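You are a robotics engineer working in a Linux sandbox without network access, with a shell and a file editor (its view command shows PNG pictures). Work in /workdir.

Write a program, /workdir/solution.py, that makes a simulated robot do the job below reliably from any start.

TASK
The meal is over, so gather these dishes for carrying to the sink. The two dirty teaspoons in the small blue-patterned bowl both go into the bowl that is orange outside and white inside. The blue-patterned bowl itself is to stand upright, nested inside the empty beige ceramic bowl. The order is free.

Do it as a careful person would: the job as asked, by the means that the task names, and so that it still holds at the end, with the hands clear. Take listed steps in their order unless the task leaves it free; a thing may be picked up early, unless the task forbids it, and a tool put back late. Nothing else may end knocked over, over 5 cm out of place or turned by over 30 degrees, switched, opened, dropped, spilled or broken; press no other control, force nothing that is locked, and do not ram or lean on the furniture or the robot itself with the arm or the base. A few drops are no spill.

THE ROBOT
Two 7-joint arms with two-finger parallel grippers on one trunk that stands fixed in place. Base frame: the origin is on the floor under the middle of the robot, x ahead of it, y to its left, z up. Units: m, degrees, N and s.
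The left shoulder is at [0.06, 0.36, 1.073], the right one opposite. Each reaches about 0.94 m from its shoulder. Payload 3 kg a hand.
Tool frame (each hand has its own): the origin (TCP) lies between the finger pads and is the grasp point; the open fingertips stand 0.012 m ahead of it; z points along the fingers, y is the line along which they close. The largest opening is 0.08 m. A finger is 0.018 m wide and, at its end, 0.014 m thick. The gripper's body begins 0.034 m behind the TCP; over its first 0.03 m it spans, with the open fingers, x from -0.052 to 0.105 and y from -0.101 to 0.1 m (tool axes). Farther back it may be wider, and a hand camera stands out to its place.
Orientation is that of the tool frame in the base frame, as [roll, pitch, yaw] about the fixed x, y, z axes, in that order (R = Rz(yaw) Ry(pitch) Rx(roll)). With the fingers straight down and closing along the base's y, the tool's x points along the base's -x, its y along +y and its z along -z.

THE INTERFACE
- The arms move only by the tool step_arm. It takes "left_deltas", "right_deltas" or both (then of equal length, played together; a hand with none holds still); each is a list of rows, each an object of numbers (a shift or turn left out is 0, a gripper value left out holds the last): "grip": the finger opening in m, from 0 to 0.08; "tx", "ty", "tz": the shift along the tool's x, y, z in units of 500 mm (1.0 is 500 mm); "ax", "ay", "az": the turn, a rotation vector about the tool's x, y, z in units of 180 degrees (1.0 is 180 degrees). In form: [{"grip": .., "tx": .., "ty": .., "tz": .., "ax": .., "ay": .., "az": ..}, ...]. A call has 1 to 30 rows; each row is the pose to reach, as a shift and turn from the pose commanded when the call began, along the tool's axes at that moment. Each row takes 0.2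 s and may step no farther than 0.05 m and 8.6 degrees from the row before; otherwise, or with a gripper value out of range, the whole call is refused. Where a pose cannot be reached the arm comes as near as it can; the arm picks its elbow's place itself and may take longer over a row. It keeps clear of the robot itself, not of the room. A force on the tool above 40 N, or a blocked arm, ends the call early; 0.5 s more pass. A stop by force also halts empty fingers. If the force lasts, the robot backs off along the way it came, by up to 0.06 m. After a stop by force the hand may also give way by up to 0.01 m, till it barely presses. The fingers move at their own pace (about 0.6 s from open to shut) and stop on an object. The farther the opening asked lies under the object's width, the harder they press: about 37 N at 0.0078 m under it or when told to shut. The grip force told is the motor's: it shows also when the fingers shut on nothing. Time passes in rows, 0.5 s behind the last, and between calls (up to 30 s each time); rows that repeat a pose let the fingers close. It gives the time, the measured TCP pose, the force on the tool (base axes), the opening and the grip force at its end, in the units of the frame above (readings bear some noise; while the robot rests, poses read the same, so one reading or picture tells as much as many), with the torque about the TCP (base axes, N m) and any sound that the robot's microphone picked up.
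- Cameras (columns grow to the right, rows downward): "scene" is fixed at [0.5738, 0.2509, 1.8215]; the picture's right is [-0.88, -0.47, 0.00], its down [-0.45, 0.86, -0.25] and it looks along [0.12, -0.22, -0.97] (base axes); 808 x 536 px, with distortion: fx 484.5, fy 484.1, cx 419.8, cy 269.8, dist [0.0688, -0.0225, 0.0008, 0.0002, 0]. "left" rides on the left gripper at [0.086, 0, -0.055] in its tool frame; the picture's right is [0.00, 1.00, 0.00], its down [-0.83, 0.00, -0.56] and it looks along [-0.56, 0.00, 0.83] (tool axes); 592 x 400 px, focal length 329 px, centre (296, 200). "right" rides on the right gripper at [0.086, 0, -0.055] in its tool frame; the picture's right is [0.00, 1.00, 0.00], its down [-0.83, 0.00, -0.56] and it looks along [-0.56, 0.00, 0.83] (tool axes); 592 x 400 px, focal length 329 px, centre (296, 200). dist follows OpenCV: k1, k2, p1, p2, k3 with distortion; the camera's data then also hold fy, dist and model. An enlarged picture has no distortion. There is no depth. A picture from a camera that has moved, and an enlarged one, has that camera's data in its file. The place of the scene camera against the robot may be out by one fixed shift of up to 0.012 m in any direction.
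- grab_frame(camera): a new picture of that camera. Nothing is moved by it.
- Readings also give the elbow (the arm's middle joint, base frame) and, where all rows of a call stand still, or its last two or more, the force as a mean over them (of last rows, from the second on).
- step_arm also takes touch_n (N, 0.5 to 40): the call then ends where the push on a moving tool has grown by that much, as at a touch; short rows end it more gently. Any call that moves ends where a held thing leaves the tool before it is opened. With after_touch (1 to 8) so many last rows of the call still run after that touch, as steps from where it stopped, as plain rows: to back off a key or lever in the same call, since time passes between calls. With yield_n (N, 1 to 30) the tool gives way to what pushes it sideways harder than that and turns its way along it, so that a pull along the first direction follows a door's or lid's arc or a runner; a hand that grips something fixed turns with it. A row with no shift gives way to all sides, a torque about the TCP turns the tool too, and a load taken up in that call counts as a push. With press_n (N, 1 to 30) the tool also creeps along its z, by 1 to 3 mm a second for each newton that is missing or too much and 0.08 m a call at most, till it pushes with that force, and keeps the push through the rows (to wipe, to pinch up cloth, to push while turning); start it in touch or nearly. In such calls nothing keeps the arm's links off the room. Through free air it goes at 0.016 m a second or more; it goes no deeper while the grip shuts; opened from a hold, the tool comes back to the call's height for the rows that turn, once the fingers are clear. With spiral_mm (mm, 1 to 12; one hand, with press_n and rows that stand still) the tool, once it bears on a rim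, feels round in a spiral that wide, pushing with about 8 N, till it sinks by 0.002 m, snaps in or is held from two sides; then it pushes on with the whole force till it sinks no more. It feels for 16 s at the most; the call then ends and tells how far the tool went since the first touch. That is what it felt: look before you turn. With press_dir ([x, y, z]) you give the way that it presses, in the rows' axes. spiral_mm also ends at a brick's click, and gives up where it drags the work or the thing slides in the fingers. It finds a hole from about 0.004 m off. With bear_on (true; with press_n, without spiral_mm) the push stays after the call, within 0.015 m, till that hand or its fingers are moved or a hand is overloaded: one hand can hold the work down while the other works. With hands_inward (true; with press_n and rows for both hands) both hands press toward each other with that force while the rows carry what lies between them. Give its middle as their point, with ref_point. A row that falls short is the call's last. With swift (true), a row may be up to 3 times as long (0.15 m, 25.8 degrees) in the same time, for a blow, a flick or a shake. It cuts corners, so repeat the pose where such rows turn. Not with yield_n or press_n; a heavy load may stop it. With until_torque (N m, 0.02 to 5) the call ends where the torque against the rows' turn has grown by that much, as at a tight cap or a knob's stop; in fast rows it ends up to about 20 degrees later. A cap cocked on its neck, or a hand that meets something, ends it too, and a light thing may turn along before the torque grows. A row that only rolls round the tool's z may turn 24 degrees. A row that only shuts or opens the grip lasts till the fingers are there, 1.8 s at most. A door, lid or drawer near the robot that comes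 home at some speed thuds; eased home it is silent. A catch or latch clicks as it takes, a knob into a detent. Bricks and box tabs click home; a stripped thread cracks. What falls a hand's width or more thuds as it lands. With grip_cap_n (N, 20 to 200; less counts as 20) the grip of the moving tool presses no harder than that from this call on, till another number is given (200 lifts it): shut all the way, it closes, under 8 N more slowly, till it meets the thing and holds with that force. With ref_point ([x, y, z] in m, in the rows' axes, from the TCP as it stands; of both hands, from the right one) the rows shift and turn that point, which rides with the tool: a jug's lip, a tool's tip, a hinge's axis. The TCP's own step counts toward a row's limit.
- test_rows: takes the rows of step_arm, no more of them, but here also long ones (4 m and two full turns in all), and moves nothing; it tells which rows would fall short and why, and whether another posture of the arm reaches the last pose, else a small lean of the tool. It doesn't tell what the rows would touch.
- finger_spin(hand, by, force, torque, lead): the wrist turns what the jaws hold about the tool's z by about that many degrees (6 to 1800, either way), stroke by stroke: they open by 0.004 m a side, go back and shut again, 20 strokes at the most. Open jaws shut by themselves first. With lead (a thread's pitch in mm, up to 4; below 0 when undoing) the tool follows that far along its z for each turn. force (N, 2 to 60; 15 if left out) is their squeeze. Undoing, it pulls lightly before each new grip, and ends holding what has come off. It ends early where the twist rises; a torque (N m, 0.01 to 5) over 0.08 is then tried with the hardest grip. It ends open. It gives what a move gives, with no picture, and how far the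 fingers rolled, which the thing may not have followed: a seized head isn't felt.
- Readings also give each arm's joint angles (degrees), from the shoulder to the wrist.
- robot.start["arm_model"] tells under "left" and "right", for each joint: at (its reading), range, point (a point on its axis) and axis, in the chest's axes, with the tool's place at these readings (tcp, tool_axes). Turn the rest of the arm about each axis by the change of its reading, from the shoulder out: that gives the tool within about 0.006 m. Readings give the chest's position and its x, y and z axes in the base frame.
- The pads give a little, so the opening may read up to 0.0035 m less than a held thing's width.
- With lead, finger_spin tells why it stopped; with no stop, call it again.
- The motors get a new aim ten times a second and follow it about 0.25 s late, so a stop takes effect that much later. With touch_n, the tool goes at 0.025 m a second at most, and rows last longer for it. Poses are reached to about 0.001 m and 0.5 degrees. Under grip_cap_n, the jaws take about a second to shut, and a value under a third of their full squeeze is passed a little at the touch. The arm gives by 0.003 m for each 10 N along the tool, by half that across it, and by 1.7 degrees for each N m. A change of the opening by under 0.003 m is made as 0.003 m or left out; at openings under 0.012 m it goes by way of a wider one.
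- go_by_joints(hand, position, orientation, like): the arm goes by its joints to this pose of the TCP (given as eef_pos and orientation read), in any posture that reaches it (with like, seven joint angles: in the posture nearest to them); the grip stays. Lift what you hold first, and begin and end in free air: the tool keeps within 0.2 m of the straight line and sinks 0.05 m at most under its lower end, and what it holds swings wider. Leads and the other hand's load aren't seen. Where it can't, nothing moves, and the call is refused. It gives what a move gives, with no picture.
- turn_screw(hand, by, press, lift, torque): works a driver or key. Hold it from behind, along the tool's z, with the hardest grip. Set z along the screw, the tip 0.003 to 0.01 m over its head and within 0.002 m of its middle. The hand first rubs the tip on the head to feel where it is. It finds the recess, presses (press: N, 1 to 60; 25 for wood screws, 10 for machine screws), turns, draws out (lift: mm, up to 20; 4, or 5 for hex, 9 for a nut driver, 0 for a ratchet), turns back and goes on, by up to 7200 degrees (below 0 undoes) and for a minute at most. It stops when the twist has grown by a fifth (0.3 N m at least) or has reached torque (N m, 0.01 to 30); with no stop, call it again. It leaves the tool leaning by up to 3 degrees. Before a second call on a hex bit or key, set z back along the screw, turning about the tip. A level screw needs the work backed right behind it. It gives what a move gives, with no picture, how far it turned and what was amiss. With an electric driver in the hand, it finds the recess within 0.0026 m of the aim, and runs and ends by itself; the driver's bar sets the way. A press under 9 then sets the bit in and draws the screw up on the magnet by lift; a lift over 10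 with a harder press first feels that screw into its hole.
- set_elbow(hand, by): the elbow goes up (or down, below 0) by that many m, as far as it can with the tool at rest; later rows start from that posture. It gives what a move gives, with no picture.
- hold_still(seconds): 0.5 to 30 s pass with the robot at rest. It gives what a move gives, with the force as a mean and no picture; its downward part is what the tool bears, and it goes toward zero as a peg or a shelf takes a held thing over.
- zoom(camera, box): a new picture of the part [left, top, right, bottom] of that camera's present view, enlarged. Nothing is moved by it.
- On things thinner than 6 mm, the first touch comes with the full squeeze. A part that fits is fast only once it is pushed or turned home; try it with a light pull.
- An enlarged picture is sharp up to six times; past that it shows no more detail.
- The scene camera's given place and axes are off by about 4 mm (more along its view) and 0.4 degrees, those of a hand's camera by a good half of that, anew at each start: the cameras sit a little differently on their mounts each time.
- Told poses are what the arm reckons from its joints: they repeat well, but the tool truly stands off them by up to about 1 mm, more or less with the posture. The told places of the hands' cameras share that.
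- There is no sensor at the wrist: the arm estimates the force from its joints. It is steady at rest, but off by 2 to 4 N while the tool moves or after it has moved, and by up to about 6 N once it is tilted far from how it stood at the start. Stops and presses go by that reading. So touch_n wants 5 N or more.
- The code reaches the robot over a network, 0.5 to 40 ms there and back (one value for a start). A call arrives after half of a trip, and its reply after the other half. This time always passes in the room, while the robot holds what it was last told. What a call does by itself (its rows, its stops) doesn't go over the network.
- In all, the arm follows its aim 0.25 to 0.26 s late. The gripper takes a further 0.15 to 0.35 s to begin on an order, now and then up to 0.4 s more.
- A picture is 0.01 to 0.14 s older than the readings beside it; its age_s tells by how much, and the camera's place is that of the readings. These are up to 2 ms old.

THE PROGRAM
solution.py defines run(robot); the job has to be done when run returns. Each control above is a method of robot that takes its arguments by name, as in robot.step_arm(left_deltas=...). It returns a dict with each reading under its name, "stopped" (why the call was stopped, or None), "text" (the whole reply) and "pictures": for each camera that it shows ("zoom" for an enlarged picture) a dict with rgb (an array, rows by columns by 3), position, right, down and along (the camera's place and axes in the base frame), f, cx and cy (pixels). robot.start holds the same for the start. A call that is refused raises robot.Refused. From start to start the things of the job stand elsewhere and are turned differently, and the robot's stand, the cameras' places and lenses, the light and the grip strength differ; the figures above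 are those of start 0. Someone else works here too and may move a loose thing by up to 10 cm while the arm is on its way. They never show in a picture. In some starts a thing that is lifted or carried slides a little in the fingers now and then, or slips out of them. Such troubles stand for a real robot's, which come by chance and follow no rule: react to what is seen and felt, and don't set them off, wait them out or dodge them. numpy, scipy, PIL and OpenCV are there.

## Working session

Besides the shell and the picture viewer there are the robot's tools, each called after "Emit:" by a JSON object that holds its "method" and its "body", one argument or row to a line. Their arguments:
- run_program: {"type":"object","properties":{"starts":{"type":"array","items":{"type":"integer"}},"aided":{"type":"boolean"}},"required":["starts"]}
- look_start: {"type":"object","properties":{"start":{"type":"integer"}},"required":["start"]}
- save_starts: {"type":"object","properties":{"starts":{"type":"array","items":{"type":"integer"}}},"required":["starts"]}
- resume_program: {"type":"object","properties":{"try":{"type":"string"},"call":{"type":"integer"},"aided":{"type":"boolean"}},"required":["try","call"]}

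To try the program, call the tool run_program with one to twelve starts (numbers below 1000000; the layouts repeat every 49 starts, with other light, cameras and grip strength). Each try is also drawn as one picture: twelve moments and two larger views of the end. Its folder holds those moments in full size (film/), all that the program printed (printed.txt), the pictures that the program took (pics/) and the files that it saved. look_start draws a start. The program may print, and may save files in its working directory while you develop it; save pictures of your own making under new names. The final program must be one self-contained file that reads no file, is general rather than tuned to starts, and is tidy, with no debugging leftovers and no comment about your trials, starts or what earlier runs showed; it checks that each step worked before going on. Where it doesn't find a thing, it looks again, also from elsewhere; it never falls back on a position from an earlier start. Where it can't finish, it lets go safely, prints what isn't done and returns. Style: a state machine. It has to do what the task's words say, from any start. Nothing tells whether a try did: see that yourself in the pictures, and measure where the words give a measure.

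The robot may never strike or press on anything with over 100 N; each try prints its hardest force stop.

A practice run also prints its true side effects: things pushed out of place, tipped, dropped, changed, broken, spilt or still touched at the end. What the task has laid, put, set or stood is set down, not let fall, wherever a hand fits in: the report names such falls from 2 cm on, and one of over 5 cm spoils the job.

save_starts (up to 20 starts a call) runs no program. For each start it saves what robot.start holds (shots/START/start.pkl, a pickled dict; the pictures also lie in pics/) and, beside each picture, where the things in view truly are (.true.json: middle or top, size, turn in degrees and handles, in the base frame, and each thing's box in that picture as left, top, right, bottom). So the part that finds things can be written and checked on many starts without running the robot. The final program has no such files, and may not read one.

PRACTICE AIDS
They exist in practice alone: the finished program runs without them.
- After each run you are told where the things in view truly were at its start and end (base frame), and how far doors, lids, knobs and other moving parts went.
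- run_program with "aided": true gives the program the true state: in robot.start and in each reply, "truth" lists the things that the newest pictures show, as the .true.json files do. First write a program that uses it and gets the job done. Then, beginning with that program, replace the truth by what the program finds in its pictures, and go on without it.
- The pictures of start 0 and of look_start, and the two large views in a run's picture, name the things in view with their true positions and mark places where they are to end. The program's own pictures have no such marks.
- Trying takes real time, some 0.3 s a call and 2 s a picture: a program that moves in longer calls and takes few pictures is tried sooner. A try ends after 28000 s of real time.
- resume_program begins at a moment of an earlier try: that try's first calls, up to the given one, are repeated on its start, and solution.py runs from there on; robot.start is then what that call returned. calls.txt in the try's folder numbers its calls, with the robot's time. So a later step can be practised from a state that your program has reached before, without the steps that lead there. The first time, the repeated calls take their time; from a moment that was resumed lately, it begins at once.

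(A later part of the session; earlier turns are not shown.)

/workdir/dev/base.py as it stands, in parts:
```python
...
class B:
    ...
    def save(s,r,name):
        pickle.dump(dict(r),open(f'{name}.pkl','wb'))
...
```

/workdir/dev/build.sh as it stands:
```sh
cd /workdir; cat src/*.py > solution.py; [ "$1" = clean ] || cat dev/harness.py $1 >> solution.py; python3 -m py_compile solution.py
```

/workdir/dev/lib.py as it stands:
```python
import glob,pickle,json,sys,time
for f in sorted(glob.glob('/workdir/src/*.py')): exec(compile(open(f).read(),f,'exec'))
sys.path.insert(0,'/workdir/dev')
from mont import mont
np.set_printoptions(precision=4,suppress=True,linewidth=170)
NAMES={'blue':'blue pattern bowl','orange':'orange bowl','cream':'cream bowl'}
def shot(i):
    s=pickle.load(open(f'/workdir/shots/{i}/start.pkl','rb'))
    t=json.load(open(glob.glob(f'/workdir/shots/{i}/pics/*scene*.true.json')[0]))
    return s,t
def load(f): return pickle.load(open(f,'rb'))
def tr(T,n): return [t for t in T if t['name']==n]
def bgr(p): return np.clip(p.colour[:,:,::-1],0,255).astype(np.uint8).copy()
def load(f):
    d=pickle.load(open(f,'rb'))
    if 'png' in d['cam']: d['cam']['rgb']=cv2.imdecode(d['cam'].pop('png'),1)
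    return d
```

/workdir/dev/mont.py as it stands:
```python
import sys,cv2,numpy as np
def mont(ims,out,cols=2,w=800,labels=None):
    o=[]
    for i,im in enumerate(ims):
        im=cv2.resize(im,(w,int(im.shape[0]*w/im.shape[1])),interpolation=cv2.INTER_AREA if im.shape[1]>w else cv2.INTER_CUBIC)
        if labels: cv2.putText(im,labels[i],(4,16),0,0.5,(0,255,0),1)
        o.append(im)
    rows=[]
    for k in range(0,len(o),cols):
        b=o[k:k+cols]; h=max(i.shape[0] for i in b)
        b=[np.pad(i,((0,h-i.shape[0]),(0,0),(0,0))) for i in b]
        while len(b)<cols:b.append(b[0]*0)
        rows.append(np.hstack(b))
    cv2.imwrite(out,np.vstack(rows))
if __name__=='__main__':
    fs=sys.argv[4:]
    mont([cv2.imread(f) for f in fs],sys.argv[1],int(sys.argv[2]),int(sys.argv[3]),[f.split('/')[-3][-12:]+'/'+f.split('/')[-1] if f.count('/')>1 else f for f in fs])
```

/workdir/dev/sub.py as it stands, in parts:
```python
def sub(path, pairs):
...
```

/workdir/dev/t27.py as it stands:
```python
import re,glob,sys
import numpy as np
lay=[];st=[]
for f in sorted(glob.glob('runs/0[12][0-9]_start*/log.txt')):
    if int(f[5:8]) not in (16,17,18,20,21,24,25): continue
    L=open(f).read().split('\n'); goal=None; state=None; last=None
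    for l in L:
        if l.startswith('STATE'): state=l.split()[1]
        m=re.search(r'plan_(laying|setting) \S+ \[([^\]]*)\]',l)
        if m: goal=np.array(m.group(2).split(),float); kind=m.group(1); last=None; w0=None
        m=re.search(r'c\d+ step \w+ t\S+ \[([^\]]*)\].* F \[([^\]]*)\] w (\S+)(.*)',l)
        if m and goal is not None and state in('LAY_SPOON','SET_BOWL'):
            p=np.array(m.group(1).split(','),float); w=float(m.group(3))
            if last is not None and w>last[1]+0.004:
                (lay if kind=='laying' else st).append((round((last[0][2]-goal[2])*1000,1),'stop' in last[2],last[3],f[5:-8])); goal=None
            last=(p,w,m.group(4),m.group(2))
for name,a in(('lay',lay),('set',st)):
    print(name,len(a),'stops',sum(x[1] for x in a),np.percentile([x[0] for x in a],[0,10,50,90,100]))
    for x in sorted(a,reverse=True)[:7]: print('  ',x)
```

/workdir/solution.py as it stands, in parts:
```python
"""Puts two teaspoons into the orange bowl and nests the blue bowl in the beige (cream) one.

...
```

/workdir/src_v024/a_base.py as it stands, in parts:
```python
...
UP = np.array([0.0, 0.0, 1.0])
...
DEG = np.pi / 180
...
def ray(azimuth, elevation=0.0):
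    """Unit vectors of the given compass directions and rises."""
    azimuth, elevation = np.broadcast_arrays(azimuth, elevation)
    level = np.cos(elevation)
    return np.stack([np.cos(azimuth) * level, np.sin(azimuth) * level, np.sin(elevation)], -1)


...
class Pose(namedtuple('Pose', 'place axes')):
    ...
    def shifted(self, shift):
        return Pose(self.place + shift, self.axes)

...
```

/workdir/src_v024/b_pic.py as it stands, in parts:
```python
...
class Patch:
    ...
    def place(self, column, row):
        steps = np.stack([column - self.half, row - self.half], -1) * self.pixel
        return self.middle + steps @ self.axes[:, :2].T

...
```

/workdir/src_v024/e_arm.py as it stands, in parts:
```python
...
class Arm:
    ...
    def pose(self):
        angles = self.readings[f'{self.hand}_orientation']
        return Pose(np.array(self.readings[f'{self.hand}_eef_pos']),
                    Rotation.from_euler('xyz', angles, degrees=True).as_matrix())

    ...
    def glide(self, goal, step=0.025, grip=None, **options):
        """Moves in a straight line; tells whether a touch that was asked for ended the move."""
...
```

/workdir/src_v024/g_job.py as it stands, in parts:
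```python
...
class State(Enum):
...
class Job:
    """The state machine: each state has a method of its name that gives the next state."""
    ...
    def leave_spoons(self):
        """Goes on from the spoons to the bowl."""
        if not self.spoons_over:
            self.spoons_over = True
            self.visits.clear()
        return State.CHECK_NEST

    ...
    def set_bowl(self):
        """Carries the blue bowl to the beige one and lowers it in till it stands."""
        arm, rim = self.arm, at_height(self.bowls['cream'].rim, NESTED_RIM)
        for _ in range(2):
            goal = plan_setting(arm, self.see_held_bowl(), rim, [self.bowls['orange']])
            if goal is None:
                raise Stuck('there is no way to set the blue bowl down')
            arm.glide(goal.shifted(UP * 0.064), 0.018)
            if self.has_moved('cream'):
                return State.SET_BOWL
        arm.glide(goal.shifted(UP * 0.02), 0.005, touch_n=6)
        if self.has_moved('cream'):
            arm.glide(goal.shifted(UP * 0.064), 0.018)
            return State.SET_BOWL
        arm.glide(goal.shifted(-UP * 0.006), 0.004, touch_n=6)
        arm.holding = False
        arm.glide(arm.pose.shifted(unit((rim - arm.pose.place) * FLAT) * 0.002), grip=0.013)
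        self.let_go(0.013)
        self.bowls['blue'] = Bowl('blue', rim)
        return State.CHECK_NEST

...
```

```bash
cd /workdir && cat > dev/e5.py <<'EOF'
exec(open('dev/sub.py').read())
sub('src/g_job.py',[("""        arm.glide(goal.shifted(-UP * 0.006), 0.004, touch_n=6)
        arm.holding = False
""","""        for _ in range(3):  # a touch well above the beige bowl's floor may be a false one
            if arm.pose.place[2] > goal.place[2] + 0.005:
                arm.glide(goal.shifted(-UP * 0.006), 0.004, touch_n=6)
        arm.holding = False
""")])
EOF
python3 dev/e5.py && sh dev/build.sh
```

```text
(no output)
```

Emit:
{"method": "run_program", "body": {
  "starts": [170,171,172,173,174,175,176,169,166,215,216,218]
}}

```text
start 170: the program ran to its end; ended at 206 s after 150 calls; force stops 0; side effects: none; picture: runs/026_start170/film.png
truly, at the start (base frame, m): dirty teaspoon middle [0.866, -0.042, 0.79], turned -64.0 degrees; orange bowl middle [0.686, -0.187, 0.788], turned -93.0 degrees; dirty teaspoon middle [0.835, -0.041, 0.79], turned -104.0 degrees; blue pattern bowl middle [0.85, -0.01, 0.776], turned -90.0 degrees; cream bowl middle [0.716, 0.193, 0.776], turned 1.0 degrees
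truly, at the end (base frame, m): dirty teaspoon middle [0.659, -0.175, 0.797], turned -144.0 degrees; orange bowl middle [0.686, -0.187, 0.788], turned -93.0 degrees; dirty teaspoon middle [0.682, -0.202, 0.786], turned -155.0 degrees; blue pattern bowl middle [0.719, 0.194, 0.783], turned -71.0 degrees; cream bowl middle [0.715, 0.191, 0.776], turned 0.0 degrees
Done: both teaspoons are in the orange bowl and the blue bowl is nested.
real 448 robot 206.0 pics 68

start 171: the program ran to its end; ended at 181 s after 133 calls; force stops 0; side effects: none; picture: runs/026_start171/film.png
truly, at the start (base frame, m): dirty teaspoon middle [0.816, -0.142, 0.79], turned -64.0 degrees; orange bowl middle [0.654, -0.46, 0.788], turned 73.0 degrees; dirty teaspoon middle [0.785, -0.141, 0.79], turned -104.0 degrees; blue pattern bowl middle [0.8, -0.11, 0.776], turned -90.0 degrees; cream bowl middle [0.699, 0.306, 0.776], turned 65.0 degrees
truly, at the end (base frame, m): dirty teaspoon middle [0.634, -0.447, 0.792], turned -162.0 degrees; orange bowl middle [0.654, -0.46, 0.788], turned 73.0 degrees; dirty teaspoon middle [0.645, -0.479, 0.791], turned -164.0 degrees; blue pattern bowl middle [0.698, 0.3, 0.783], turned -125.0 degrees; cream bowl middle [0.698, 0.308, 0.776], turned 65.0 degrees
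Done: both teaspoons are in the orange bowl and the blue bowl is nested.
real 438 robot 180.8 pics 60

start 172: the program ran to its end; ended at 180 s after 132 calls; force stops 0; side effects: none; picture: runs/026_start172/film.png
truly, at the start (base frame, m): dirty teaspoon middle [0.816, -0.042, 0.79], turned -64.0 degrees; orange bowl middle [0.646, -0.198, 0.788], turned 91.0 degrees; dirty teaspoon middle [0.785, -0.041, 0.79], turned -104.0 degrees; blue pattern bowl middle [0.8, -0.01, 0.776], turned -90.0 degrees; cream bowl middle [0.661, 0.193, 0.776], turned 46.0 degrees
truly, at the end (base frame, m): dirty teaspoon middle [0.623, -0.196, 0.792], turned -135.0 degrees; orange bowl middle [0.646, -0.198, 0.788], turned 91.0 degrees; dirty teaspoon middle [0.634, -0.222, 0.793], turned -155.0 degrees; blue pattern bowl middle [0.662, 0.195, 0.783], turned -139.0 degrees; cream bowl middle [0.66, 0.198, 0.776], turned 47.0 degrees
Done: both teaspoons are in the orange bowl and the blue bowl is nested.
real 383 robot 179.6 pics 60

start 173: the program ran to its end; ended at 176 s after 132 calls; force stops 0; side effects: none; picture: runs/026_start173/film.png
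truly, at the start (base frame, m): dirty teaspoon middle [0.766, -0.142, 0.79], turned -64.0 degrees; orange bowl middle [0.628, -0.436, 0.788], turned -120.0 degrees; dirty teaspoon middle [0.735, -0.141, 0.79], turned -104.0 degrees; blue pattern bowl middle [0.75, -0.11, 0.776], turned -90.0 degrees; cream bowl middle [0.634, 0.139, 0.776], turned -14.0 degrees
truly, at the end (base frame, m): dirty teaspoon middle [0.608, -0.426, 0.792], turned -164.0 degrees; orange bowl middle [0.628, -0.436, 0.788], turned -120.0 degrees; dirty teaspoon middle [0.615, -0.458, 0.792], turned -164.0 degrees; blue pattern bowl middle [0.631, 0.137, 0.783], turned -137.0 degrees; cream bowl middle [0.633, 0.143, 0.776], turned -15.0 degrees
Done: both teaspoons are in the orange bowl and the blue bowl is nested.
real 433 robot 176.0 pics 60

start 174: the program ran to its end; ended at 182 s after 132 calls; force stops 0; side effects: none; picture: runs/026_start174/film.png
truly, at the start (base frame, m): dirty teaspoon middle [0.816, -0.142, 0.79], turned -64.0 degrees; orange bowl middle [0.652, -0.332, 0.788], turned -101.0 degrees; dirty teaspoon middle [0.785, -0.141, 0.79], turned -104.0 degrees; blue pattern bowl middle [0.8, -0.11, 0.776], turned -90.0 degrees; cream bowl middle [0.657, 0.251, 0.776], turned 45.0 degrees
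truly, at the end (base frame, m): dirty teaspoon middle [0.631, -0.322, 0.792], turned -159.0 degrees; orange bowl middle [0.652, -0.332, 0.788], turned -101.0 degrees; dirty teaspoon middle [0.642, -0.354, 0.792], turned -161.0 degrees; blue pattern bowl middle [0.653, 0.25, 0.783], turned -133.0 degrees; cream bowl middle [0.656, 0.255, 0.776], turned 45.0 degrees
Done: both teaspoons are in the orange bowl and the blue bowl is nested.
real 414 robot 182.0 pics 60

start 175: the program ran to its end; ended at 180 s after 132 calls; force stops 0; side effects: none; picture: runs/026_start175/film.png
truly, at the start (base frame, m): dirty teaspoon middle [0.766, -0.092, 0.79], turned -64.0 degrees; orange bowl middle [0.63, -0.384, 0.788], turned -3.0 degrees; dirty teaspoon middle [0.735, -0.091, 0.79], turned -104.0 degrees; blue pattern bowl middle [0.75, -0.06, 0.776], turned -90.0 degrees; cream bowl middle [0.668, 0.237, 0.776], turned 125.0 degrees; dish rag middle [0.919, 0.264, 0.753], its own corners [[0.82, 0.37, 0.754], [0.902, 0.122, 0.754], [1.012, 0.159, 0.755], [0.934, 0.404, 0.753]], 99% lying open
truly, at the end (base frame, m): dirty teaspoon middle [0.609, -0.373, 0.792], turned -164.0 degrees; orange bowl middle [0.63, -0.384, 0.788], turned -3.0 degrees; dirty teaspoon middle [0.622, -0.398, 0.786], turned -169.0 degrees; blue pattern bowl middle [0.667, 0.239, 0.783], turned -133.0 degrees; cream bowl middle [0.666, 0.243, 0.776], turned 125.0 degrees
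Done: both teaspoons are in the orange bowl and the blue bowl is nested.
real 440 robot 180.2 pics 60

start 176: the program ran to its end; ended at 181 s after 132 calls; force stops 0; side effects: none; picture: runs/026_start176/film.png
truly, at the start (base frame, m): dirty teaspoon middle [0.866, -0.092, 0.79], turned -64.0 degrees; orange bowl middle [0.72, -0.256, 0.788], turned -2.0 degrees; dirty teaspoon middle [0.835, -0.091, 0.79], turned -104.0 degrees; blue pattern bowl middle [0.85, -0.06, 0.776], turned -90.0 degrees; cream bowl middle [0.689, 0.179, 0.776], turned -103.0 degrees
truly, at the end (base frame, m): dirty teaspoon middle [0.713, -0.276, 0.792], turned -149.0 degrees; orange bowl middle [0.72, -0.256, 0.788], turned -3.0 degrees; dirty teaspoon middle [0.698, -0.25, 0.792], turned -150.0 degrees; blue pattern bowl middle [0.685, 0.181, 0.783], turned -131.0 degrees; cream bowl middle [0.686, 0.185, 0.776], turned -103.0 degrees
Done: both teaspoons are in the orange bowl and the blue bowl is nested.
real 393 robot 180.4 pics 60

start 169: the program ran to its end; ended at 211 s after 153 calls; force stops 0; side effects: none; picture: runs/026_start169/film.png
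truly, at the start (base frame, m): dirty teaspoon middle [0.766, -0.092, 0.79], turned -64.0 degrees; orange bowl middle [0.594, -0.451, 0.788], turned -99.0 degrees; dirty teaspoon middle [0.735, -0.091, 0.79], turned -104.0 degrees; blue pattern bowl middle [0.75, -0.06, 0.776], turned -90.0 degrees; cream bowl middle [0.621, 0.302, 0.776], turned 75.0 degrees; rice crumb middle [0.8, -0.248, 0.753], turned 50.0 degrees
truly, at the end (base frame, m): dirty teaspoon middle [0.575, -0.439, 0.792], turned -168.0 degrees; orange bowl middle [0.594, -0.451, 0.788], turned -99.0 degrees; dirty teaspoon middle [0.582, -0.47, 0.792], turned -168.0 degrees; blue pattern bowl middle [0.623, 0.295, 0.783], turned -128.0 degrees; cream bowl middle [0.621, 0.302, 0.776], turned 75.0 degrees
Done: both teaspoons are in the orange bowl and the blue bowl is nested.
real 484 robot 211.2 pics 68

start 166: the program ran to its end; ended at 225 s after 158 calls; force stops 0; side effects: none; picture: runs/026_start166/film.png
truly, at the start (base frame, m): dirty teaspoon middle [0.766, -0.042, 0.79], turned -64.0 degrees; orange bowl middle [0.585, -0.403, 0.788], turned 53.0 degrees; dirty teaspoon middle [0.735, -0.041, 0.79], turned -104.0 degrees; blue pattern bowl middle [0.75, -0.01, 0.776], turned -90.0 degrees; cream bowl middle [0.612, 0.237, 0.776], turned 87.0 degrees; rice crumb middle [0.812, -0.176, 0.753], turned -90.0 degrees
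truly, at the end (base frame, m): dirty teaspoon middle [0.566, -0.394, 0.792], turned -167.0 degrees; orange bowl middle [0.585, -0.403, 0.788], turned 53.0 degrees; dirty teaspoon middle [0.572, -0.427, 0.792], turned -168.0 degrees; blue pattern bowl middle [0.615, 0.234, 0.783], turned -151.0 degrees; cream bowl middle [0.612, 0.24, 0.776], turned 89.0 degrees
In GRIP_SPOON, the held thing slipped out of the fingers.
Done: both teaspoons are in the orange bowl and the blue bowl is nested.
real 480 robot 224.4 pics 72

start 215: the program ran to its end; ended at 179 s after 132 calls; force stops 0; side effects: none; picture: runs/026_start215/film.png
truly, at the start (base frame, m): dirty teaspoon middle [0.766, -0.042, 0.79], turned -64.0 degrees; orange bowl middle [0.585, -0.403, 0.788], turned 53.0 degrees; dirty teaspoon middle [0.735, -0.041, 0.79], turned -104.0 degrees; blue pattern bowl middle [0.75, -0.01, 0.776], turned -90.0 degrees; cream bowl middle [0.612, 0.237, 0.776], turned 87.0 degrees
truly, at the end (base frame, m): dirty teaspoon middle [0.563, -0.397, 0.792], turned -146.0 degrees; orange bowl middle [0.585, -0.403, 0.788], turned 53.0 degrees; dirty teaspoon middle [0.576, -0.422, 0.79], turned -169.0 degrees; blue pattern bowl middle [0.618, 0.234, 0.783], turned -115.0 degrees; cream bowl middle [0.612, 0.239, 0.776], turned 88.0 degrees
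Done: both teaspoons are in the orange bowl and the blue bowl is nested.
real 404 robot 179.1 pics 60

start 216: the program ran to its end; ended at 191 s after 132 calls; force stops 0; side effects: none; picture: runs/026_start216/film.png
truly, at the start (base frame, m): dirty teaspoon middle [0.866, -0.142, 0.79], turned -64.0 degrees; orange bowl middle [0.785, -0.43, 0.788], turned -102.0 degrees; dirty teaspoon middle [0.835, -0.141, 0.79], turned -104.0 degrees; blue pattern bowl middle [0.85, -0.11, 0.776], turned -90.0 degrees; cream bowl middle [0.7, 0.224, 0.776], turned 151.0 degrees
truly, at the end (base frame, m): dirty teaspoon middle [0.762, -0.425, 0.792], turned -135.0 degrees; orange bowl middle [0.785, -0.43, 0.788], turned -102.0 degrees; dirty teaspoon middle [0.777, -0.449, 0.792], turned -154.0 degrees; blue pattern bowl middle [0.698, 0.222, 0.783], turned -123.0 degrees; cream bowl middle [0.699, 0.228, 0.776], turned 153.0 degrees
Done: both teaspoons are in the orange bowl and the blue bowl is nested.
real 404 robot 191.0 pics 60

start 218: the program ran to its end; ended at 183 s after 132 calls; force stops 0; side effects: none; picture: runs/026_start218/film.png
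truly, at the start (base frame, m): dirty teaspoon middle [0.766, -0.092, 0.79], turned -64.0 degrees; orange bowl middle [0.594, -0.451, 0.788], turned -99.0 degrees; dirty teaspoon middle [0.735, -0.091, 0.79], turned -104.0 degrees; blue pattern bowl middle [0.75, -0.06, 0.776], turned -90.0 degrees; cream bowl middle [0.621, 0.302, 0.776], turned 75.0 degrees
truly, at the end (base frame, m): dirty teaspoon middle [0.575, -0.44, 0.792], turned -166.0 degrees; orange bowl middle [0.594, -0.451, 0.788], turned -99.0 degrees; dirty teaspoon middle [0.582, -0.473, 0.792], turned -167.0 degrees; blue pattern bowl middle [0.619, 0.299, 0.783], turned -131.0 degrees; cream bowl middle [0.62, 0.304, 0.776], turned 75.0 degrees
Done: both teaspoons are in the orange bowl and the blue bowl is nested.
real 434 robot 183.0 pics 60
```

```bash
cd /workdir && cat dev/scen_far.py; echo ------; cat dev/scen_bowldrop.py; echo ------; cat dev/scen_bowl.py; python3 dev/t27.py >/dev/null; grep -h "MOVED" runs/0{16,17,18,20,21,24,25,26}_*/log.txt | cut -c1-80 | sed 's/ \+/ /g' | awk '{print $3,$5,$6,$7}' | sort | tr '\n' ';'
```

```text
def scenario():
    def count(self):
        self.leave_spoons()
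        d = 0.945 + 0.015 * (abs(_S.start['left_eef_pos'][0]) * 1e3 % 1)
        self.better_place = np.array([0.06 + np.sqrt(d * d - 0.44 ** 2), -0.08, 0.803]); print('TEST far', d)
        self.work_with(self.right)
        return State.FIND_BOWL
    Job.count_spoons = count
    orig = Job.spoons_astray
    Job.spoons_astray = lambda self, *a: []
------
def scenario():
    rng = np.random.default_rng(int(abs(_S.start['left_eef_pos'][0]) * 1e4) + 1)
    orig = Job.set_bowl; n = [0]
    def setb(self):
        n[0] += 1
        arm = self.arm
        if n[0] == 1:
            goal = plan_setting(arm, self.see_held_bowl(), at_height(self.bowls['cream'].rim, NESTED_RIM), [], 0).shifted(UP * 0.064)
            way = arm.path(goal, 0.004); L = gap(goal.place, arm.pose.place)
            u = rng.uniform(0.04, 0.13); arm.glide(way[int((1 - u / L) * len(way))], 0.018)
            arm.grip(0.03); self.robot.hold_still(seconds=1.0)
            raise Stuck(f'TEST drop {u:.3f} before cream')
        if n[0] == 2:
            c = self.bowls['cream']; self.bowls['cream'] = Bowl('cream', c.rim + ray(rng.uniform(0, 6.3)) * rng.uniform(0.03, 0.1)); print('TEST belief', self.bowls['cream'].rim - c.rim)
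        return orig(self)
    Job.set_bowl = setb
    orig2 = Job.lay_spoon; m = [0]
    def lay(self):
        m[0] += 1
        if m[0] == 1:
            c = self.bowls['orange']; self.bowls['orange'] = Bowl('orange', c.rim + ray(rng.uniform(0, 6.3)) * rng.uniform(0.03, 0.1)); print('TEST belief', self.bowls['orange'].rim - c.rim)
        return orig2(self)
    Job.lay_spoon = lay
------
def scenario():
    Job.count_spoons = lambda self: self.leave_spoons()
blue [ 0.7379 -0.0588;blue [ 0.7559 -0.1001;blue [ 0.7728 -0.0676;blue [ 0.7826 -0.1021;blue [ 0.7982 -0.0186;blue [ 0.8 -0.1767;blue [0.8361 0.0254 0.803;blue [0.8553 0.0376 0.803;cream [0.6884 0.0682 0.801;
```

```bash
cd /workdir && cat > dev/scen_far.py <<'EOF'
def scenario():
    rng = np.random.default_rng(int(abs(_S.start['left_eef_pos'][0]) * 1e4) + 1)
    orig = plan_shift; n = [0]
    def shift(arms, bowl, others, spoons):
        n[0] += 1
        if n[0] == 1:
            s = ray(rng.uniform(-50, 10) * DEG) * rng.uniform(0.07, 0.1); print('TEST far', s); return s
        return orig(arms, bowl, others, spoons)
    globals()['plan_shift'] = shift
    def count(self):
        self.leave_spoons()
        return State.SHIFT_BOWL
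    Job.count_spoons = count
    Job.spoons_astray = lambda self, *a: []
EOF
sh dev/build.sh dev/scen_far.py; grep -n "scenario" dev/harness.py
```

```text
101:    if 'scenario' in globals(): scenario()
```

Emit:
{"method": "run_program", "body": {
  "starts": [2,8,11,20,23]
}}

```text
start 2: the program ran to its end; ended at 95 s after 72 calls; force stops 0; side effects: none; picture: runs/027_start2/film.png
truly, at the start (base frame, m): dirty teaspoon middle [0.866, -0.042, 0.79], turned -64.0 degrees; orange bowl middle [0.771, -0.305, 0.788], turned 11.0 degrees; dirty teaspoon middle [0.835, -0.041, 0.79], turned -104.0 degrees; blue pattern bowl middle [0.85, -0.01, 0.776], turned -90.0 degrees; cream bowl middle [0.7, 0.255, 0.776], turned 88.0 degrees; rice crumb middle [0.9, -0.198, 0.753], turned 50.0 degrees
truly, at the end (base frame, m): dirty teaspoon middle [0.652, 0.243, 0.801], turned -160.0 degrees; orange bowl middle [0.771, -0.305, 0.788], turned 11.0 degrees; dirty teaspoon middle [0.657, 0.259, 0.798], turned -171.0 degrees; blue pattern bowl middle [0.697, 0.252, 0.783], turned -126.0 degrees; cream bowl middle [0.698, 0.257, 0.776], turned 88.0 degrees
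TEST far [0.0812 0.0048 0.    ]
Not done: 0 of the 2 teaspoons seen in the orange bowl.
real 176 robot 94.6 pics 31

start 8: the program ran to its end; ended at 148 s after 110 calls; force stops 0; side effects: none; picture: runs/027_start8/film.png
truly, at the start (base frame, m): dirty teaspoon middle [0.866, -0.092, 0.79], turned -64.0 degrees; orange bowl middle [0.768, -0.358, 0.788], turned -40.0 degrees; dirty teaspoon middle [0.835, -0.091, 0.79], turned -104.0 degrees; blue pattern bowl middle [0.85, -0.06, 0.776], turned -90.0 degrees; cream bowl middle [0.799, 0.326, 0.776], turned 59.0 degrees
truly, at the end (base frame, m): dirty teaspoon middle [0.792, 0.287, 0.798], turned -114.0 degrees; orange bowl middle [0.768, -0.358, 0.788], turned -40.0 degrees; dirty teaspoon middle [0.778, 0.293, 0.798], turned -107.0 degrees; blue pattern bowl middle [0.799, 0.324, 0.783], turned -93.0 degrees; cream bowl middle [0.797, 0.327, 0.776], turned 60.0 degrees
TEST far [ 0.0869 -0.0059  0.    ]
Not done: 0 of the 2 teaspoons seen in the orange bowl.
real 305 robot 147.4 pics 46

start 11: the program ran to its end; ended at 242 s after 183 calls; force stops 0; side effects: none; picture: runs/027_start11/film.png
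truly, at the start (base frame, m): dirty teaspoon middle [0.866, -0.142, 0.79], turned -64.0 degrees; orange bowl middle [0.711, -0.415, 0.788], turned 84.0 degrees; dirty teaspoon middle [0.835, -0.141, 0.79], turned -104.0 degrees; blue pattern bowl middle [0.85, -0.11, 0.776], turned -90.0 degrees; cream bowl middle [0.718, 0.06, 0.776], turned 87.0 degrees
truly, at the end (base frame, m): dirty teaspoon middle [0.725, 0.013, 0.8], turned -110.0 degrees; orange bowl middle [0.711, -0.415, 0.788], turned 84.0 degrees; dirty teaspoon middle [0.711, 0.024, 0.797], turned -93.0 degrees; blue pattern bowl middle [0.721, 0.059, 0.783], turned -116.0 degrees; cream bowl middle [0.717, 0.064, 0.776], turned 88.0 degrees
TEST far [ 0.0884 -0.0302  0.    ]
In GRIP_BOWL, the blue bowl is out of sight.
In SET_BOWL, the held thing slipped out of the fingers.
Not done: 0 of the 2 teaspoons seen in the orange bowl.
real 437 robot 241.7 pics 83

start 20: the program ran to its end; ended at 148 s after 110 calls; force stops 0; side effects: none; picture: runs/027_start20/film.png
truly, at the start (base frame, m): dirty teaspoon middle [0.866, -0.142, 0.79], turned -64.0 degrees; orange bowl middle [0.785, -0.43, 0.788], turned -102.0 degrees; dirty teaspoon middle [0.835, -0.141, 0.79], turned -104.0 degrees; blue pattern bowl middle [0.85, -0.11, 0.776], turned -90.0 degrees; cream bowl middle [0.7, 0.224, 0.776], turned 151.0 degrees
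truly, at the end (base frame, m): dirty teaspoon middle [0.695, 0.187, 0.796], turned -103.0 degrees; orange bowl middle [0.785, -0.43, 0.788], turned -102.0 degrees; dirty teaspoon middle [0.673, 0.203, 0.797], turned -138.0 degrees; blue pattern bowl middle [0.703, 0.219, 0.783], turned -125.0 degrees; cream bowl middle [0.7, 0.225, 0.776], turned 152.0 degrees
TEST far [ 0.0809 -0.0511  0.    ]
Not done: 0 of the 2 teaspoons seen in the orange bowl.
real 263 robot 147.8 pics 46

start 23: the program ran to its end; ended at 96 s after 72 calls; force stops 0; side effects: none; picture: runs/027_start23/film.png
truly, at the start (base frame, m): dirty teaspoon middle [0.866, -0.042, 0.79], turned -64.0 degrees; orange bowl middle [0.686, -0.187, 0.788], turned -93.0 degrees; dirty teaspoon middle [0.835, -0.041, 0.79], turned -104.0 degrees; blue pattern bowl middle [0.85, -0.01, 0.776], turned -90.0 degrees; cream bowl middle [0.716, 0.193, 0.776], turned 1.0 degrees; rice crumb middle [0.9, -0.198, 0.753], turned 50.0 degrees
truly, at the end (base frame, m): dirty teaspoon middle [0.698, 0.162, 0.797], turned -126.0 degrees; orange bowl middle [0.686, -0.187, 0.788], turned -93.0 degrees; dirty teaspoon middle [0.685, 0.181, 0.797], turned -148.0 degrees; blue pattern bowl middle [0.719, 0.192, 0.783], turned -128.0 degrees; cream bowl middle [0.714, 0.196, 0.776], turned 0.0 degrees
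TEST far [ 0.0787 -0.0014  0.    ]
Not done: 0 of the 2 teaspoons seen in the orange bowl.
real 188 robot 95.6 pics 31
```

```bash
cd /workdir && grep -E "^STATE|plan_|^In |MOVED|has_moved|inspect blue|search_bowl" runs/027_start11/log.txt | sed 's/ \+/ /g' | cut -c1-130 | head -70 | tail -55; grep -E "^STATE|plan_|inspect blue" runs/027_start2/log.txt | sed 's/ \+/ /g' | cut -c1-110 | head -14
```

```text
STATE CHECK_NEST
STATE FIND_BOWL
 [17] inspect blue [ 0.9429 -0.1389 0.803 ] dz 2 bias [ 8. 7. -0.] m 0.65 0.16 0.17 0.70 0.63
STATE GRIP_BOWL
 [17] plan_bowl_grasp 7.3s None
STATE SHIFT_BOWL
 [21] inspect blue [ 0.9426 -0.1368 0.803 ] dz -0 bias [ 5. 0. -0.] m 0.83 0.15 0.15 0.80 0.58
 [21] plan_shift 0.0s [-0.0953 0.055 0. ]
 [21] plan_bowl_grasp 0.1s [ 0.8883 -0.1505 0.792 ] hd -76 lean [19. 5. -0.] open 0.035
 [22] has_moved blue no m 0.51
 [23] has_moved blue no m 0.42
 [24] has_moved blue no m 0.33
STATE CHECK_NEST
STATE FIND_BOWL
 [32] inspect blue [ 0.8489 -0.082 0.803 ] dz 3 bias [ 6. 7. -0.] m 0.66 0.23 0.13 0.78 0.62
STATE GRIP_BOWL
 [32] plan_bowl_grasp 0.7s [ 0.7929 -0.0828 0.792 ] hd 91 lean [28. 0. -0.] open 0.035
 [33] has_moved blue no m 0.40
 [34] has_moved blue no m 0.28
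 [35] has_moved STUCK 0.23 0.23 0.14 0.15
In GRIP_BOWL, the blue bowl is out of sight.
STATE RECOVER
STATE SURVEY
STATE CHECK_NEST
STATE FIND_BOWL
 [44] inspect blue [ 0.8487 -0.082 0.803 ] dz 3 bias [ 6. 7. -0.] m 0.66 0.11 0.09 0.79 0.63
STATE GRIP_BOWL
 [44] plan_bowl_grasp 1.4s [ 0.7847 -0.0828 0.792 ] hd 91 lean [24. 0. -0.] open 0.045
 [45] has_moved blue no m 0.40
 [46] has_moved blue no m 0.30
 [47] has_moved blue no m 0.23 0.23 0.20 0.14
STATE SET_BOWL
 [48] plan_setting 0.0s [0.6682 0.0517 0.7984] hd 100 lean [17. 3. -0.]
In SET_BOWL, the held thing slipped out of the fingers.
STATE RECOVER
STATE SURVEY
STATE CHECK_NEST
STATE FIND_BOWL
 [68] search_bowl 6.1s 0.82 [ 0.759 -0.0676 0.8111] tilt 44
STATE GRIP_BOWL
 [69] plan_bowl_grasp 0.1s [ 0.7206 -0.0313 0.8326] hd 38 lean [13. 29. -0.] open 0.035
 [70] has_moved blue no m 0.34
 [71] has_moved blue no m 0.30
 [72] has_moved blue no m 0.30
STATE SET_BOWL
 [73] plan_setting 0.0s [0.6978 0.1093 0.7984] hd 23 lean [ 7. -15. -0.]
 [74] has_moved cream no m 0.57
 [75] plan_setting 0.0s [0.6979 0.1093 0.7984] hd 22 lean [ 9. -14. -0.]
 [76] has_moved cream no m 0.58
 [77] has_moved cream no m 0.56
STATE CHECK_NEST
STATE FINAL_CHECK
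 [82] has_moved orange no m 0.52
 [83] has_moved cream no m 0.72
STATE FINISH
STATE SURVEY
STATE SHIFT_BOWL
 [6] inspect blue [ 0.8494 -0.0089 0.803 ] dz -1 bias [ 0. -0. -0.] m 0.90 0.11 0.08 0.85 0.58
 [6] plan_bowl_grasp 2.5s [ 0.7862 -0.0189 0.792 ] hd -81 lean [32. 5. -0.] open 0.045
STATE CHECK_NEST
STATE FIND_BOWL
 [17] inspect blue [ 0.9234 -0.0008 0.803 ] dz -1 bias [-3. 3. -0.] m 0.86 0.14 0.13 0.75 0.69
STATE GRIP_BOWL
 [17] plan_bowl_grasp 2.5s [0.8717 0.0208 0.792 ] hd 67 lean [ 30. -12. -0.] open 0.035
STATE SET_BOWL
 [21] plan_setting 0.0s [0.6751 0.2995 0.7984] hd 27 lean [ 8. -15. -0.]
 [23] plan_setting 0.0s [0.6751 0.2995 0.7984] hd 27 lean [ 7. -15. -0.]
STATE CHECK_NEST
STATE FINAL_CHECK
```

```bash
cd /workdir && grep -n "cream" dev/harness.py dev/lib.py dev/scen_*.py | cut -c1-170; cp -r src src_v026; sed -i "s/the beige (cream) one/the beige one/; s/cream/beige/g" src/*.py; sed -i "s/'cream'/'beige'/g" dev/harness.py dev/lib.py dev/scen_*.py; sh dev/build.sh clean; grep -c cream solution.py; awk 'length>100' solution.py | wc -l; python3 -m pyflakes solution.py 2>&1 | head; grep -n "open(\|pickle\|truth\|TEST\|time\." solution.py; head -12 solution.py
```

```text
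dev/harness.py:23:                        if t['name'] in ('blue pattern bowl', 'orange bowl', 'cream bowl'):
dev/harness.py:78:        if n == 'check_nest': b, m = _M[-1]; _log(f'    nest {m:.2f}', ((b.rim - self.bowls['cream'].rim) * 1000).round(), round(b.tilt / DEG)); _M.clea
dev/lib.py:6:NAMES={'blue':'blue pattern bowl','orange':'orange bowl','cream':'cream bowl'}
dev/scen_bowldrop.py:8:            goal = plan_setting(arm, self.see_held_bowl(), at_height(self.bowls['cream'].rim, NESTED_RIM), [], 0).shifted(UP * 0.064)
dev/scen_bowldrop.py:12:            raise Stuck(f'TEST drop {u:.3f} before cream')
dev/scen_bowldrop.py:14:            c = self.bowls['cream']; self.bowls['cream'] = Bowl('cream', c.rim + ray(rng.uniform(0, 6.3)) * rng.uniform(0.03, 0.1)); print('TEST b
0
0
python3.13: No module named pyflakes
"""Puts two teaspoons into the orange bowl and nests the blue bowl in the beige one.

The job is the state machine `Job` at the end of the file. The right hand moves the spoons,
the left hand moves the bowl, and the idle hand's camera watches what the other one does.
Dishes are found by fitting their outlines to the edges in pictures from several spots.
Lengths are in m, angles in radians, and places in the robot's base frame.
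"""
from collections import Counter, namedtuple
from enum import Enum, auto
from itertools import product

import cv2
```

```bash
cd /workdir && python3 - <<'EOF'
import ast,re
src=open('solution.py').read(); t=ast.parse(src)
names=set()
for n in ast.walk(t):
    if isinstance(n,(ast.FunctionDef,ast.ClassDef)): names.add(n.name)
    if isinstance(n,ast.Name) and isinstance(n.ctx,ast.Store): names.add(n.id)
    if isinstance(n,ast.Attribute) and isinstance(n.ctx,ast.Store): names.add(n.attr)
    if isinstance(n,ast.arg): names.add(n.arg)
print([n for n in names if len(re.findall(r'\b'+n+r'\b',src))<2])
# unused locals / args
for f in ast.walk(t):
    if isinstance(f,ast.FunctionDef):
        st={n.id for n in ast.walk(f) if isinstance(n,ast.Name) and isinstance(n.ctx,ast.Store)}|{a.arg for a in f.args.args}
        ld={n.id for n in ast.walk(f) if isinstance(n,ast.Name) and isinstance(n.ctx,ast.Load)}
        u=st-ld-{'_','self'}
        if u: print(f.name,u)
EOF
wc solution.py
```

```text
['find_bowl', 'recover', 'search_table', 'lay_spoon', 'grip_spoon', 'check_nest', 'set_bowl', 'find_spoon', 'grip_bowl', 'shift_bowl', 'finish', 'final_check', 'count_spoons', 'drag_spoon']
 1459  8209 68659 solution.py
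```

Emit:
{"method": "run_program", "body": {
  "starts": [30,31,32,33,34,35,36,37,38,39,40,41]
}}

```text
start 30: the program ran to its end; ended at 179 s after 134 calls; force stops 0; side effects: none; picture: runs/028_start30/film.png
truly, at the start (base frame, m): dirty teaspoon middle [0.816, -0.092, 0.79], turned -64.0 degrees; orange bowl middle [0.625, -0.398, 0.788], turned -170.0 degrees; dirty teaspoon middle [0.785, -0.091, 0.79], turned -104.0 degrees; blue pattern bowl middle [0.8, -0.06, 0.776], turned -90.0 degrees; cream bowl middle [0.633, -0.041, 0.776], turned 70.0 degrees; rice crumb middle [0.85, -0.248, 0.753], turned 50.0 degrees
truly, at the end (base frame, m): dirty teaspoon middle [0.607, -0.385, 0.791], turned -162.0 degrees; orange bowl middle [0.625, -0.398, 0.788], turned -170.0 degrees; dirty teaspoon middle [0.611, -0.419, 0.792], turned -166.0 degrees; blue pattern bowl middle [0.63, -0.047, 0.783], turned -109.0 degrees; cream bowl middle [0.633, -0.04, 0.776], turned 71.0 degrees
Done: both teaspoons are in the orange bowl and the blue bowl is nested.

start 31: the program ran to its end; ended at 183 s after 132 calls; force stops 0; side effects: none; picture: runs/028_start31/film.png
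truly, at the start (base frame, m): dirty teaspoon middle [0.866, -0.092, 0.79], turned -64.0 degrees; orange bowl middle [0.732, -0.359, 0.788], turned -1.0 degrees; dirty teaspoon middle [0.835, -0.091, 0.79], turned -104.0 degrees; blue pattern bowl middle [0.85, -0.06, 0.776], turned -90.0 degrees; cream bowl middle [0.814, 0.3, 0.776], turned -167.0 degrees
truly, at the end (base frame, m): dirty teaspoon middle [0.709, -0.351, 0.792], turned -152.0 degrees; orange bowl middle [0.732, -0.359, 0.788], turned -1.0 degrees; dirty teaspoon middle [0.726, -0.375, 0.787], turned -161.0 degrees; blue pattern bowl middle [0.813, 0.301, 0.783], turned -110.0 degrees; cream bowl middle [0.812, 0.304, 0.776], turned -164.0 degrees
Done: both teaspoons are in the orange bowl and the blue bowl is nested.

start 32: the program ran to its end; ended at 187 s after 135 calls; force stops 0; side effects: none; picture: runs/028_start32/film.png
truly, at the start (base frame, m): dirty teaspoon middle [0.816, -0.092, 0.79], turned -64.0 degrees; orange bowl middle [0.695, -0.32, 0.788], turned 26.0 degrees; dirty teaspoon middle [0.785, -0.091, 0.79], turned -104.0 degrees; blue pattern bowl middle [0.8, -0.06, 0.776], turned -90.0 degrees; cream bowl middle [0.707, 0.393, 0.776], turned -16.0 degrees
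truly, at the end (base frame, m): dirty teaspoon middle [0.672, -0.317, 0.792], turned -137.0 degrees; orange bowl middle [0.695, -0.32, 0.788], turned 26.0 degrees; dirty teaspoon middle [0.687, -0.341, 0.792], turned -155.0 degrees; blue pattern bowl middle [0.707, 0.389, 0.783], turned -124.0 degrees; cream bowl middle [0.706, 0.395, 0.776], turned -16.0 degrees
Done: both teaspoons are in the orange bowl and the blue bowl is nested.

start 33: the program ran to its end; ended at 183 s after 132 calls; force stops 0; side effects: none; picture: runs/028_start33/film.png
truly, at the start (base frame, m): dirty teaspoon middle [0.766, -0.042, 0.79], turned -64.0 degrees; orange bowl middle [0.602, -0.267, 0.788], turned -114.0 degrees; dirty teaspoon middle [0.735, -0.041, 0.79], turned -104.0 degrees; blue pattern bowl middle [0.75, -0.01, 0.776], turned -90.0 degrees; cream bowl middle [0.724, 0.315, 0.776], turned -16.0 degrees
truly, at the end (base frame, m): dirty teaspoon middle [0.584, -0.261, 0.791], turned -161.0 degrees; orange bowl middle [0.602, -0.267, 0.788], turned -114.0 degrees; dirty teaspoon middle [0.593, -0.291, 0.792], turned -160.0 degrees; blue pattern bowl middle [0.725, 0.314, 0.783], turned -130.0 degrees; cream bowl middle [0.722, 0.318, 0.776], turned -15.0 degrees
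Done: both teaspoons are in the orange bowl and the blue bowl is nested.

start 34: the program ran to its end; ended at 182 s after 132 calls; force stops 0; side effects: none; picture: runs/028_start34/film.png
truly, at the start (base frame, m): dirty teaspoon middle [0.866, -0.092, 0.79], turned -64.0 degrees; orange bowl middle [0.74, -0.285, 0.788], turned -59.0 degrees; dirty teaspoon middle [0.835, -0.091, 0.79], turned -104.0 degrees; blue pattern bowl middle [0.85, -0.06, 0.776], turned -90.0 degrees; cream bowl middle [0.822, 0.263, 0.776], turned 78.0 degrees
truly, at the end (base frame, m): dirty teaspoon middle [0.715, -0.278, 0.792], turned -149.0 degrees; orange bowl middle [0.74, -0.285, 0.788], turned -59.0 degrees; dirty teaspoon middle [0.735, -0.306, 0.791], turned -152.0 degrees; blue pattern bowl middle [0.824, 0.26, 0.783], turned -102.0 degrees; cream bowl middle [0.82, 0.264, 0.776], turned 78.0 degrees
Done: both teaspoons are in the orange bowl and the blue bowl is nested.

start 35: the program ran to its end; ended at 182 s after 132 calls; force stops 0; side effects: none; picture: runs/028_start35/film.png
truly, at the start (base frame, m): dirty teaspoon middle [0.766, -0.092, 0.79], turned -64.0 degrees; orange bowl middle [0.572, -0.348, 0.788], turned -86.0 degrees; dirty teaspoon middle [0.735, -0.091, 0.79], turned -104.0 degrees; blue pattern bowl middle [0.75, -0.06, 0.776], turned -90.0 degrees; cream bowl middle [0.716, 0.316, 0.776], turned -101.0 degrees; rice crumb middle [0.8, -0.248, 0.753], turned 50.0 degrees; rice crumb middle [0.812, -0.226, 0.753], turned -90.0 degrees; rice crumb middle [0.807, -0.182, 0.753], turned 120.0 degrees; rice crumb middle [0.84, -0.202, 0.753], turned -20.0 degrees
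truly, at the end (base frame, m): dirty teaspoon middle [0.552, -0.334, 0.792], turned -168.0 degrees; orange bowl middle [0.572, -0.348, 0.788], turned -86.0 degrees; dirty teaspoon middle [0.561, -0.365, 0.791], turned -171.0 degrees; blue pattern bowl middle [0.712, 0.309, 0.783], turned -118.0 degrees; cream bowl middle [0.715, 0.316, 0.776], turned -100.0 degrees
Done: both teaspoons are in the orange bowl and the blue bowl is nested.

start 36: the program ran to its end; ended at 178 s after 132 calls; force stops 0; side effects: none; picture: runs/028_start36/film.png
truly, at the start (base frame, m): dirty teaspoon middle [0.816, -0.092, 0.79], turned -64.0 degrees; orange bowl middle [0.701, -0.352, 0.788], turned -26.0 degrees; dirty teaspoon middle [0.785, -0.091, 0.79], turned -104.0 degrees; blue pattern bowl middle [0.8, -0.06, 0.776], turned -90.0 degrees; cream bowl middle [0.65, 0.125, 0.776], turned -167.0 degrees
truly, at the end (base frame, m): dirty teaspoon middle [0.678, -0.349, 0.792], turned -135.0 degrees; orange bowl middle [0.701, -0.352, 0.788], turned -26.0 degrees; dirty teaspoon middle [0.693, -0.374, 0.792], turned -155.0 degrees; blue pattern bowl middle [0.653, 0.129, 0.783], turned -43.0 degrees; cream bowl middle [0.648, 0.124, 0.776], turned -167.0 degrees
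Done: both teaspoons are in the orange bowl and the blue bowl is nested.

start 37: the program ran to its end; ended at 180 s after 132 calls; force stops 0; side effects: none; picture: runs/028_start37/film.png
truly, at the start (base frame, m): dirty teaspoon middle [0.816, -0.092, 0.79], turned -64.0 degrees; orange bowl middle [0.737, -0.327, 0.788], turned -172.0 degrees; dirty teaspoon middle [0.785, -0.091, 0.79], turned -104.0 degrees; blue pattern bowl middle [0.8, -0.06, 0.776], turned -90.0 degrees; cream bowl middle [0.67, 0.118, 0.776], turned -57.0 degrees
truly, at the end (base frame, m): dirty teaspoon middle [0.714, -0.32, 0.792], turned -153.0 degrees; orange bowl middle [0.737, -0.327, 0.788], turned -172.0 degrees; dirty teaspoon middle [0.73, -0.349, 0.792], turned -153.0 degrees; blue pattern bowl middle [0.67, 0.118, 0.783], turned -47.0 degrees; cream bowl middle [0.666, 0.115, 0.776], turned -58.0 degrees
Done: both teaspoons are in the orange bowl and the blue bowl is nested.

start 38: the program ran to its end; ended at 188 s after 132 calls; force stops 0; side effects: none; picture: runs/028_start38/film.png
truly, at the start (base frame, m): dirty teaspoon middle [0.866, -0.092, 0.79], turned -64.0 degrees; orange bowl middle [0.693, -0.339, 0.788], turned 180.0 degrees; dirty teaspoon middle [0.835, -0.091, 0.79], turned -104.0 degrees; blue pattern bowl middle [0.85, -0.06, 0.776], turned -90.0 degrees; cream bowl middle [0.713, 0.276, 0.776], turned 16.0 degrees
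truly, at the end (base frame, m): dirty teaspoon middle [0.686, -0.355, 0.787], turned -167.0 degrees; orange bowl middle [0.693, -0.339, 0.788], turned 180.0 degrees; dirty teaspoon middle [0.671, -0.33, 0.792], turned -155.0 degrees; blue pattern bowl middle [0.712, 0.275, 0.783], turned -121.0 degrees; cream bowl middle [0.711, 0.279, 0.776], turned 17.0 degrees
Done: both teaspoons are in the orange bowl and the blue bowl is nested.

start 39: the program ran to its end; ended at 219 s after 159 calls; force stops 0; side effects: none; picture: runs/028_start39/film.png
truly, at the start (base frame, m): dirty teaspoon middle [0.816, -0.092, 0.79], turned -64.0 degrees; orange bowl middle [0.751, -0.356, 0.788], turned 84.0 degrees; dirty teaspoon middle [0.785, -0.091, 0.79], turned -104.0 degrees; blue pattern bowl middle [0.8, -0.06, 0.776], turned -90.0 degrees; cream bowl middle [0.648, 0.164, 0.776], turned 17.0 degrees
truly, at the end (base frame, m): dirty teaspoon middle [0.742, -0.38, 0.792], turned -154.0 degrees; orange bowl middle [0.751, -0.356, 0.788], turned 84.0 degrees; dirty teaspoon middle [0.732, -0.35, 0.792], turned -152.0 degrees; blue pattern bowl middle [0.646, 0.165, 0.783], turned -141.0 degrees; cream bowl middle [0.647, 0.169, 0.776], turned 17.0 degrees
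In LAY_SPOON, the held thing slipped out of the fingers.
Done: both teaspoons are in the orange bowl and the blue bowl is nested.

start 40: the program ran to its end; ended at 224 s after 158 calls; force stops 0; side effects: none; picture: runs/028_start40/film.png
truly, at the start (base frame, m): dirty teaspoon middle [0.816, -0.092, 0.79], turned -64.0 degrees; orange bowl middle [0.676, -0.369, 0.788], turned -71.0 degrees; dirty teaspoon middle [0.785, -0.091, 0.79], turned -104.0 degrees; blue pattern bowl middle [0.8, -0.06, 0.776], turned -90.0 degrees; cream bowl middle [0.758, 0.243, 0.776], turned -68.0 degrees
truly, at the end (base frame, m): dirty teaspoon middle [0.651, -0.369, 0.793], turned -138.0 degrees; orange bowl middle [0.676, -0.369, 0.788], turned -71.0 degrees; dirty teaspoon middle [0.667, -0.388, 0.791], turned -159.0 degrees; blue pattern bowl middle [0.757, 0.239, 0.783], turned -112.0 degrees; cream bowl middle [0.756, 0.246, 0.776], turned -66.0 degrees
In GRIP_SPOON, the held thing slipped out of the fingers.
Done: both teaspoons are in the orange bowl and the blue bowl is nested.

start 41: the program ran to its end; ended at 184 s after 133 calls; force stops 0; side effects: none; picture: runs/028_start41/film.png
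truly, at the start (base frame, m): dirty teaspoon middle [0.766, -0.142, 0.79], turned -64.0 degrees; orange bowl middle [0.644, -0.366, 0.788], turned -127.0 degrees; dirty teaspoon middle [0.735, -0.141, 0.79], turned -104.0 degrees; blue pattern bowl middle [0.75, -0.11, 0.776], turned -90.0 degrees; cream bowl middle [0.573, 0.277, 0.776], turned -1.0 degrees
truly, at the end (base frame, m): dirty teaspoon middle [0.621, -0.372, 0.792], turned -121.0 degrees; orange bowl middle [0.644, -0.366, 0.788], turned -127.0 degrees; dirty teaspoon middle [0.638, -0.381, 0.786], turned -164.0 degrees; blue pattern bowl middle [0.571, 0.277, 0.783], turned -129.0 degrees; cream bowl middle [0.571, 0.282, 0.776], turned -2.0 degrees
Done: both teaspoons are in the orange bowl and the blue bowl is nested.
```

```bash
cd /workdir && cp solution.py solution_v028.py && ls runs/028_start30 runs/028_start30/film | head -40 && cat > dev/ends.py <<'EOF'
import sys,glob
from PIL import Image,ImageDraw
ds=sorted(glob.glob(f'runs/{sys.argv[1]}_start*'))
W,H=420,280; cols=4
m=Image.new('RGB',(W*cols,H*((len(ds)+cols-1)//cols)))
for i,d in enumerate(ds):
    fs=sorted(glob.glob(d+'/film/*'))
    f=[x for x in fs if 'end' not in x][-1] if len(sys.argv)<3 else fs[int(sys.argv[2])]
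    im=Image.open(f).convert('RGB'); w,h=im.size
    im=im.crop((int(w*0.08),int(h*0.3),int(w*0.92),int(h*1.0))).resize((W,int(W*0.7*h/(0.84*w))),Image.LANCZOS)
    ImageDraw.Draw(im).text((4,4),d[-7:],fill=(255,255,0))
    m.paste(im,((i%cols)*W,(i//cols)*H))
m.save('dev/v.png')
EOF
python3 dev/ends.py 028
```

```text
runs/028_start30:
calls.txt
film
film.png
pics
printed.txt
solution.py

runs/028_start30/film:
00_0s.png
01_4s.png
02_31s.png
03_44s.png
04_55s.png
05_71s.png
06_98s.png
07_109s.png
08_122s.png
09_136s.png
10_162s.png
11_179s.png
```

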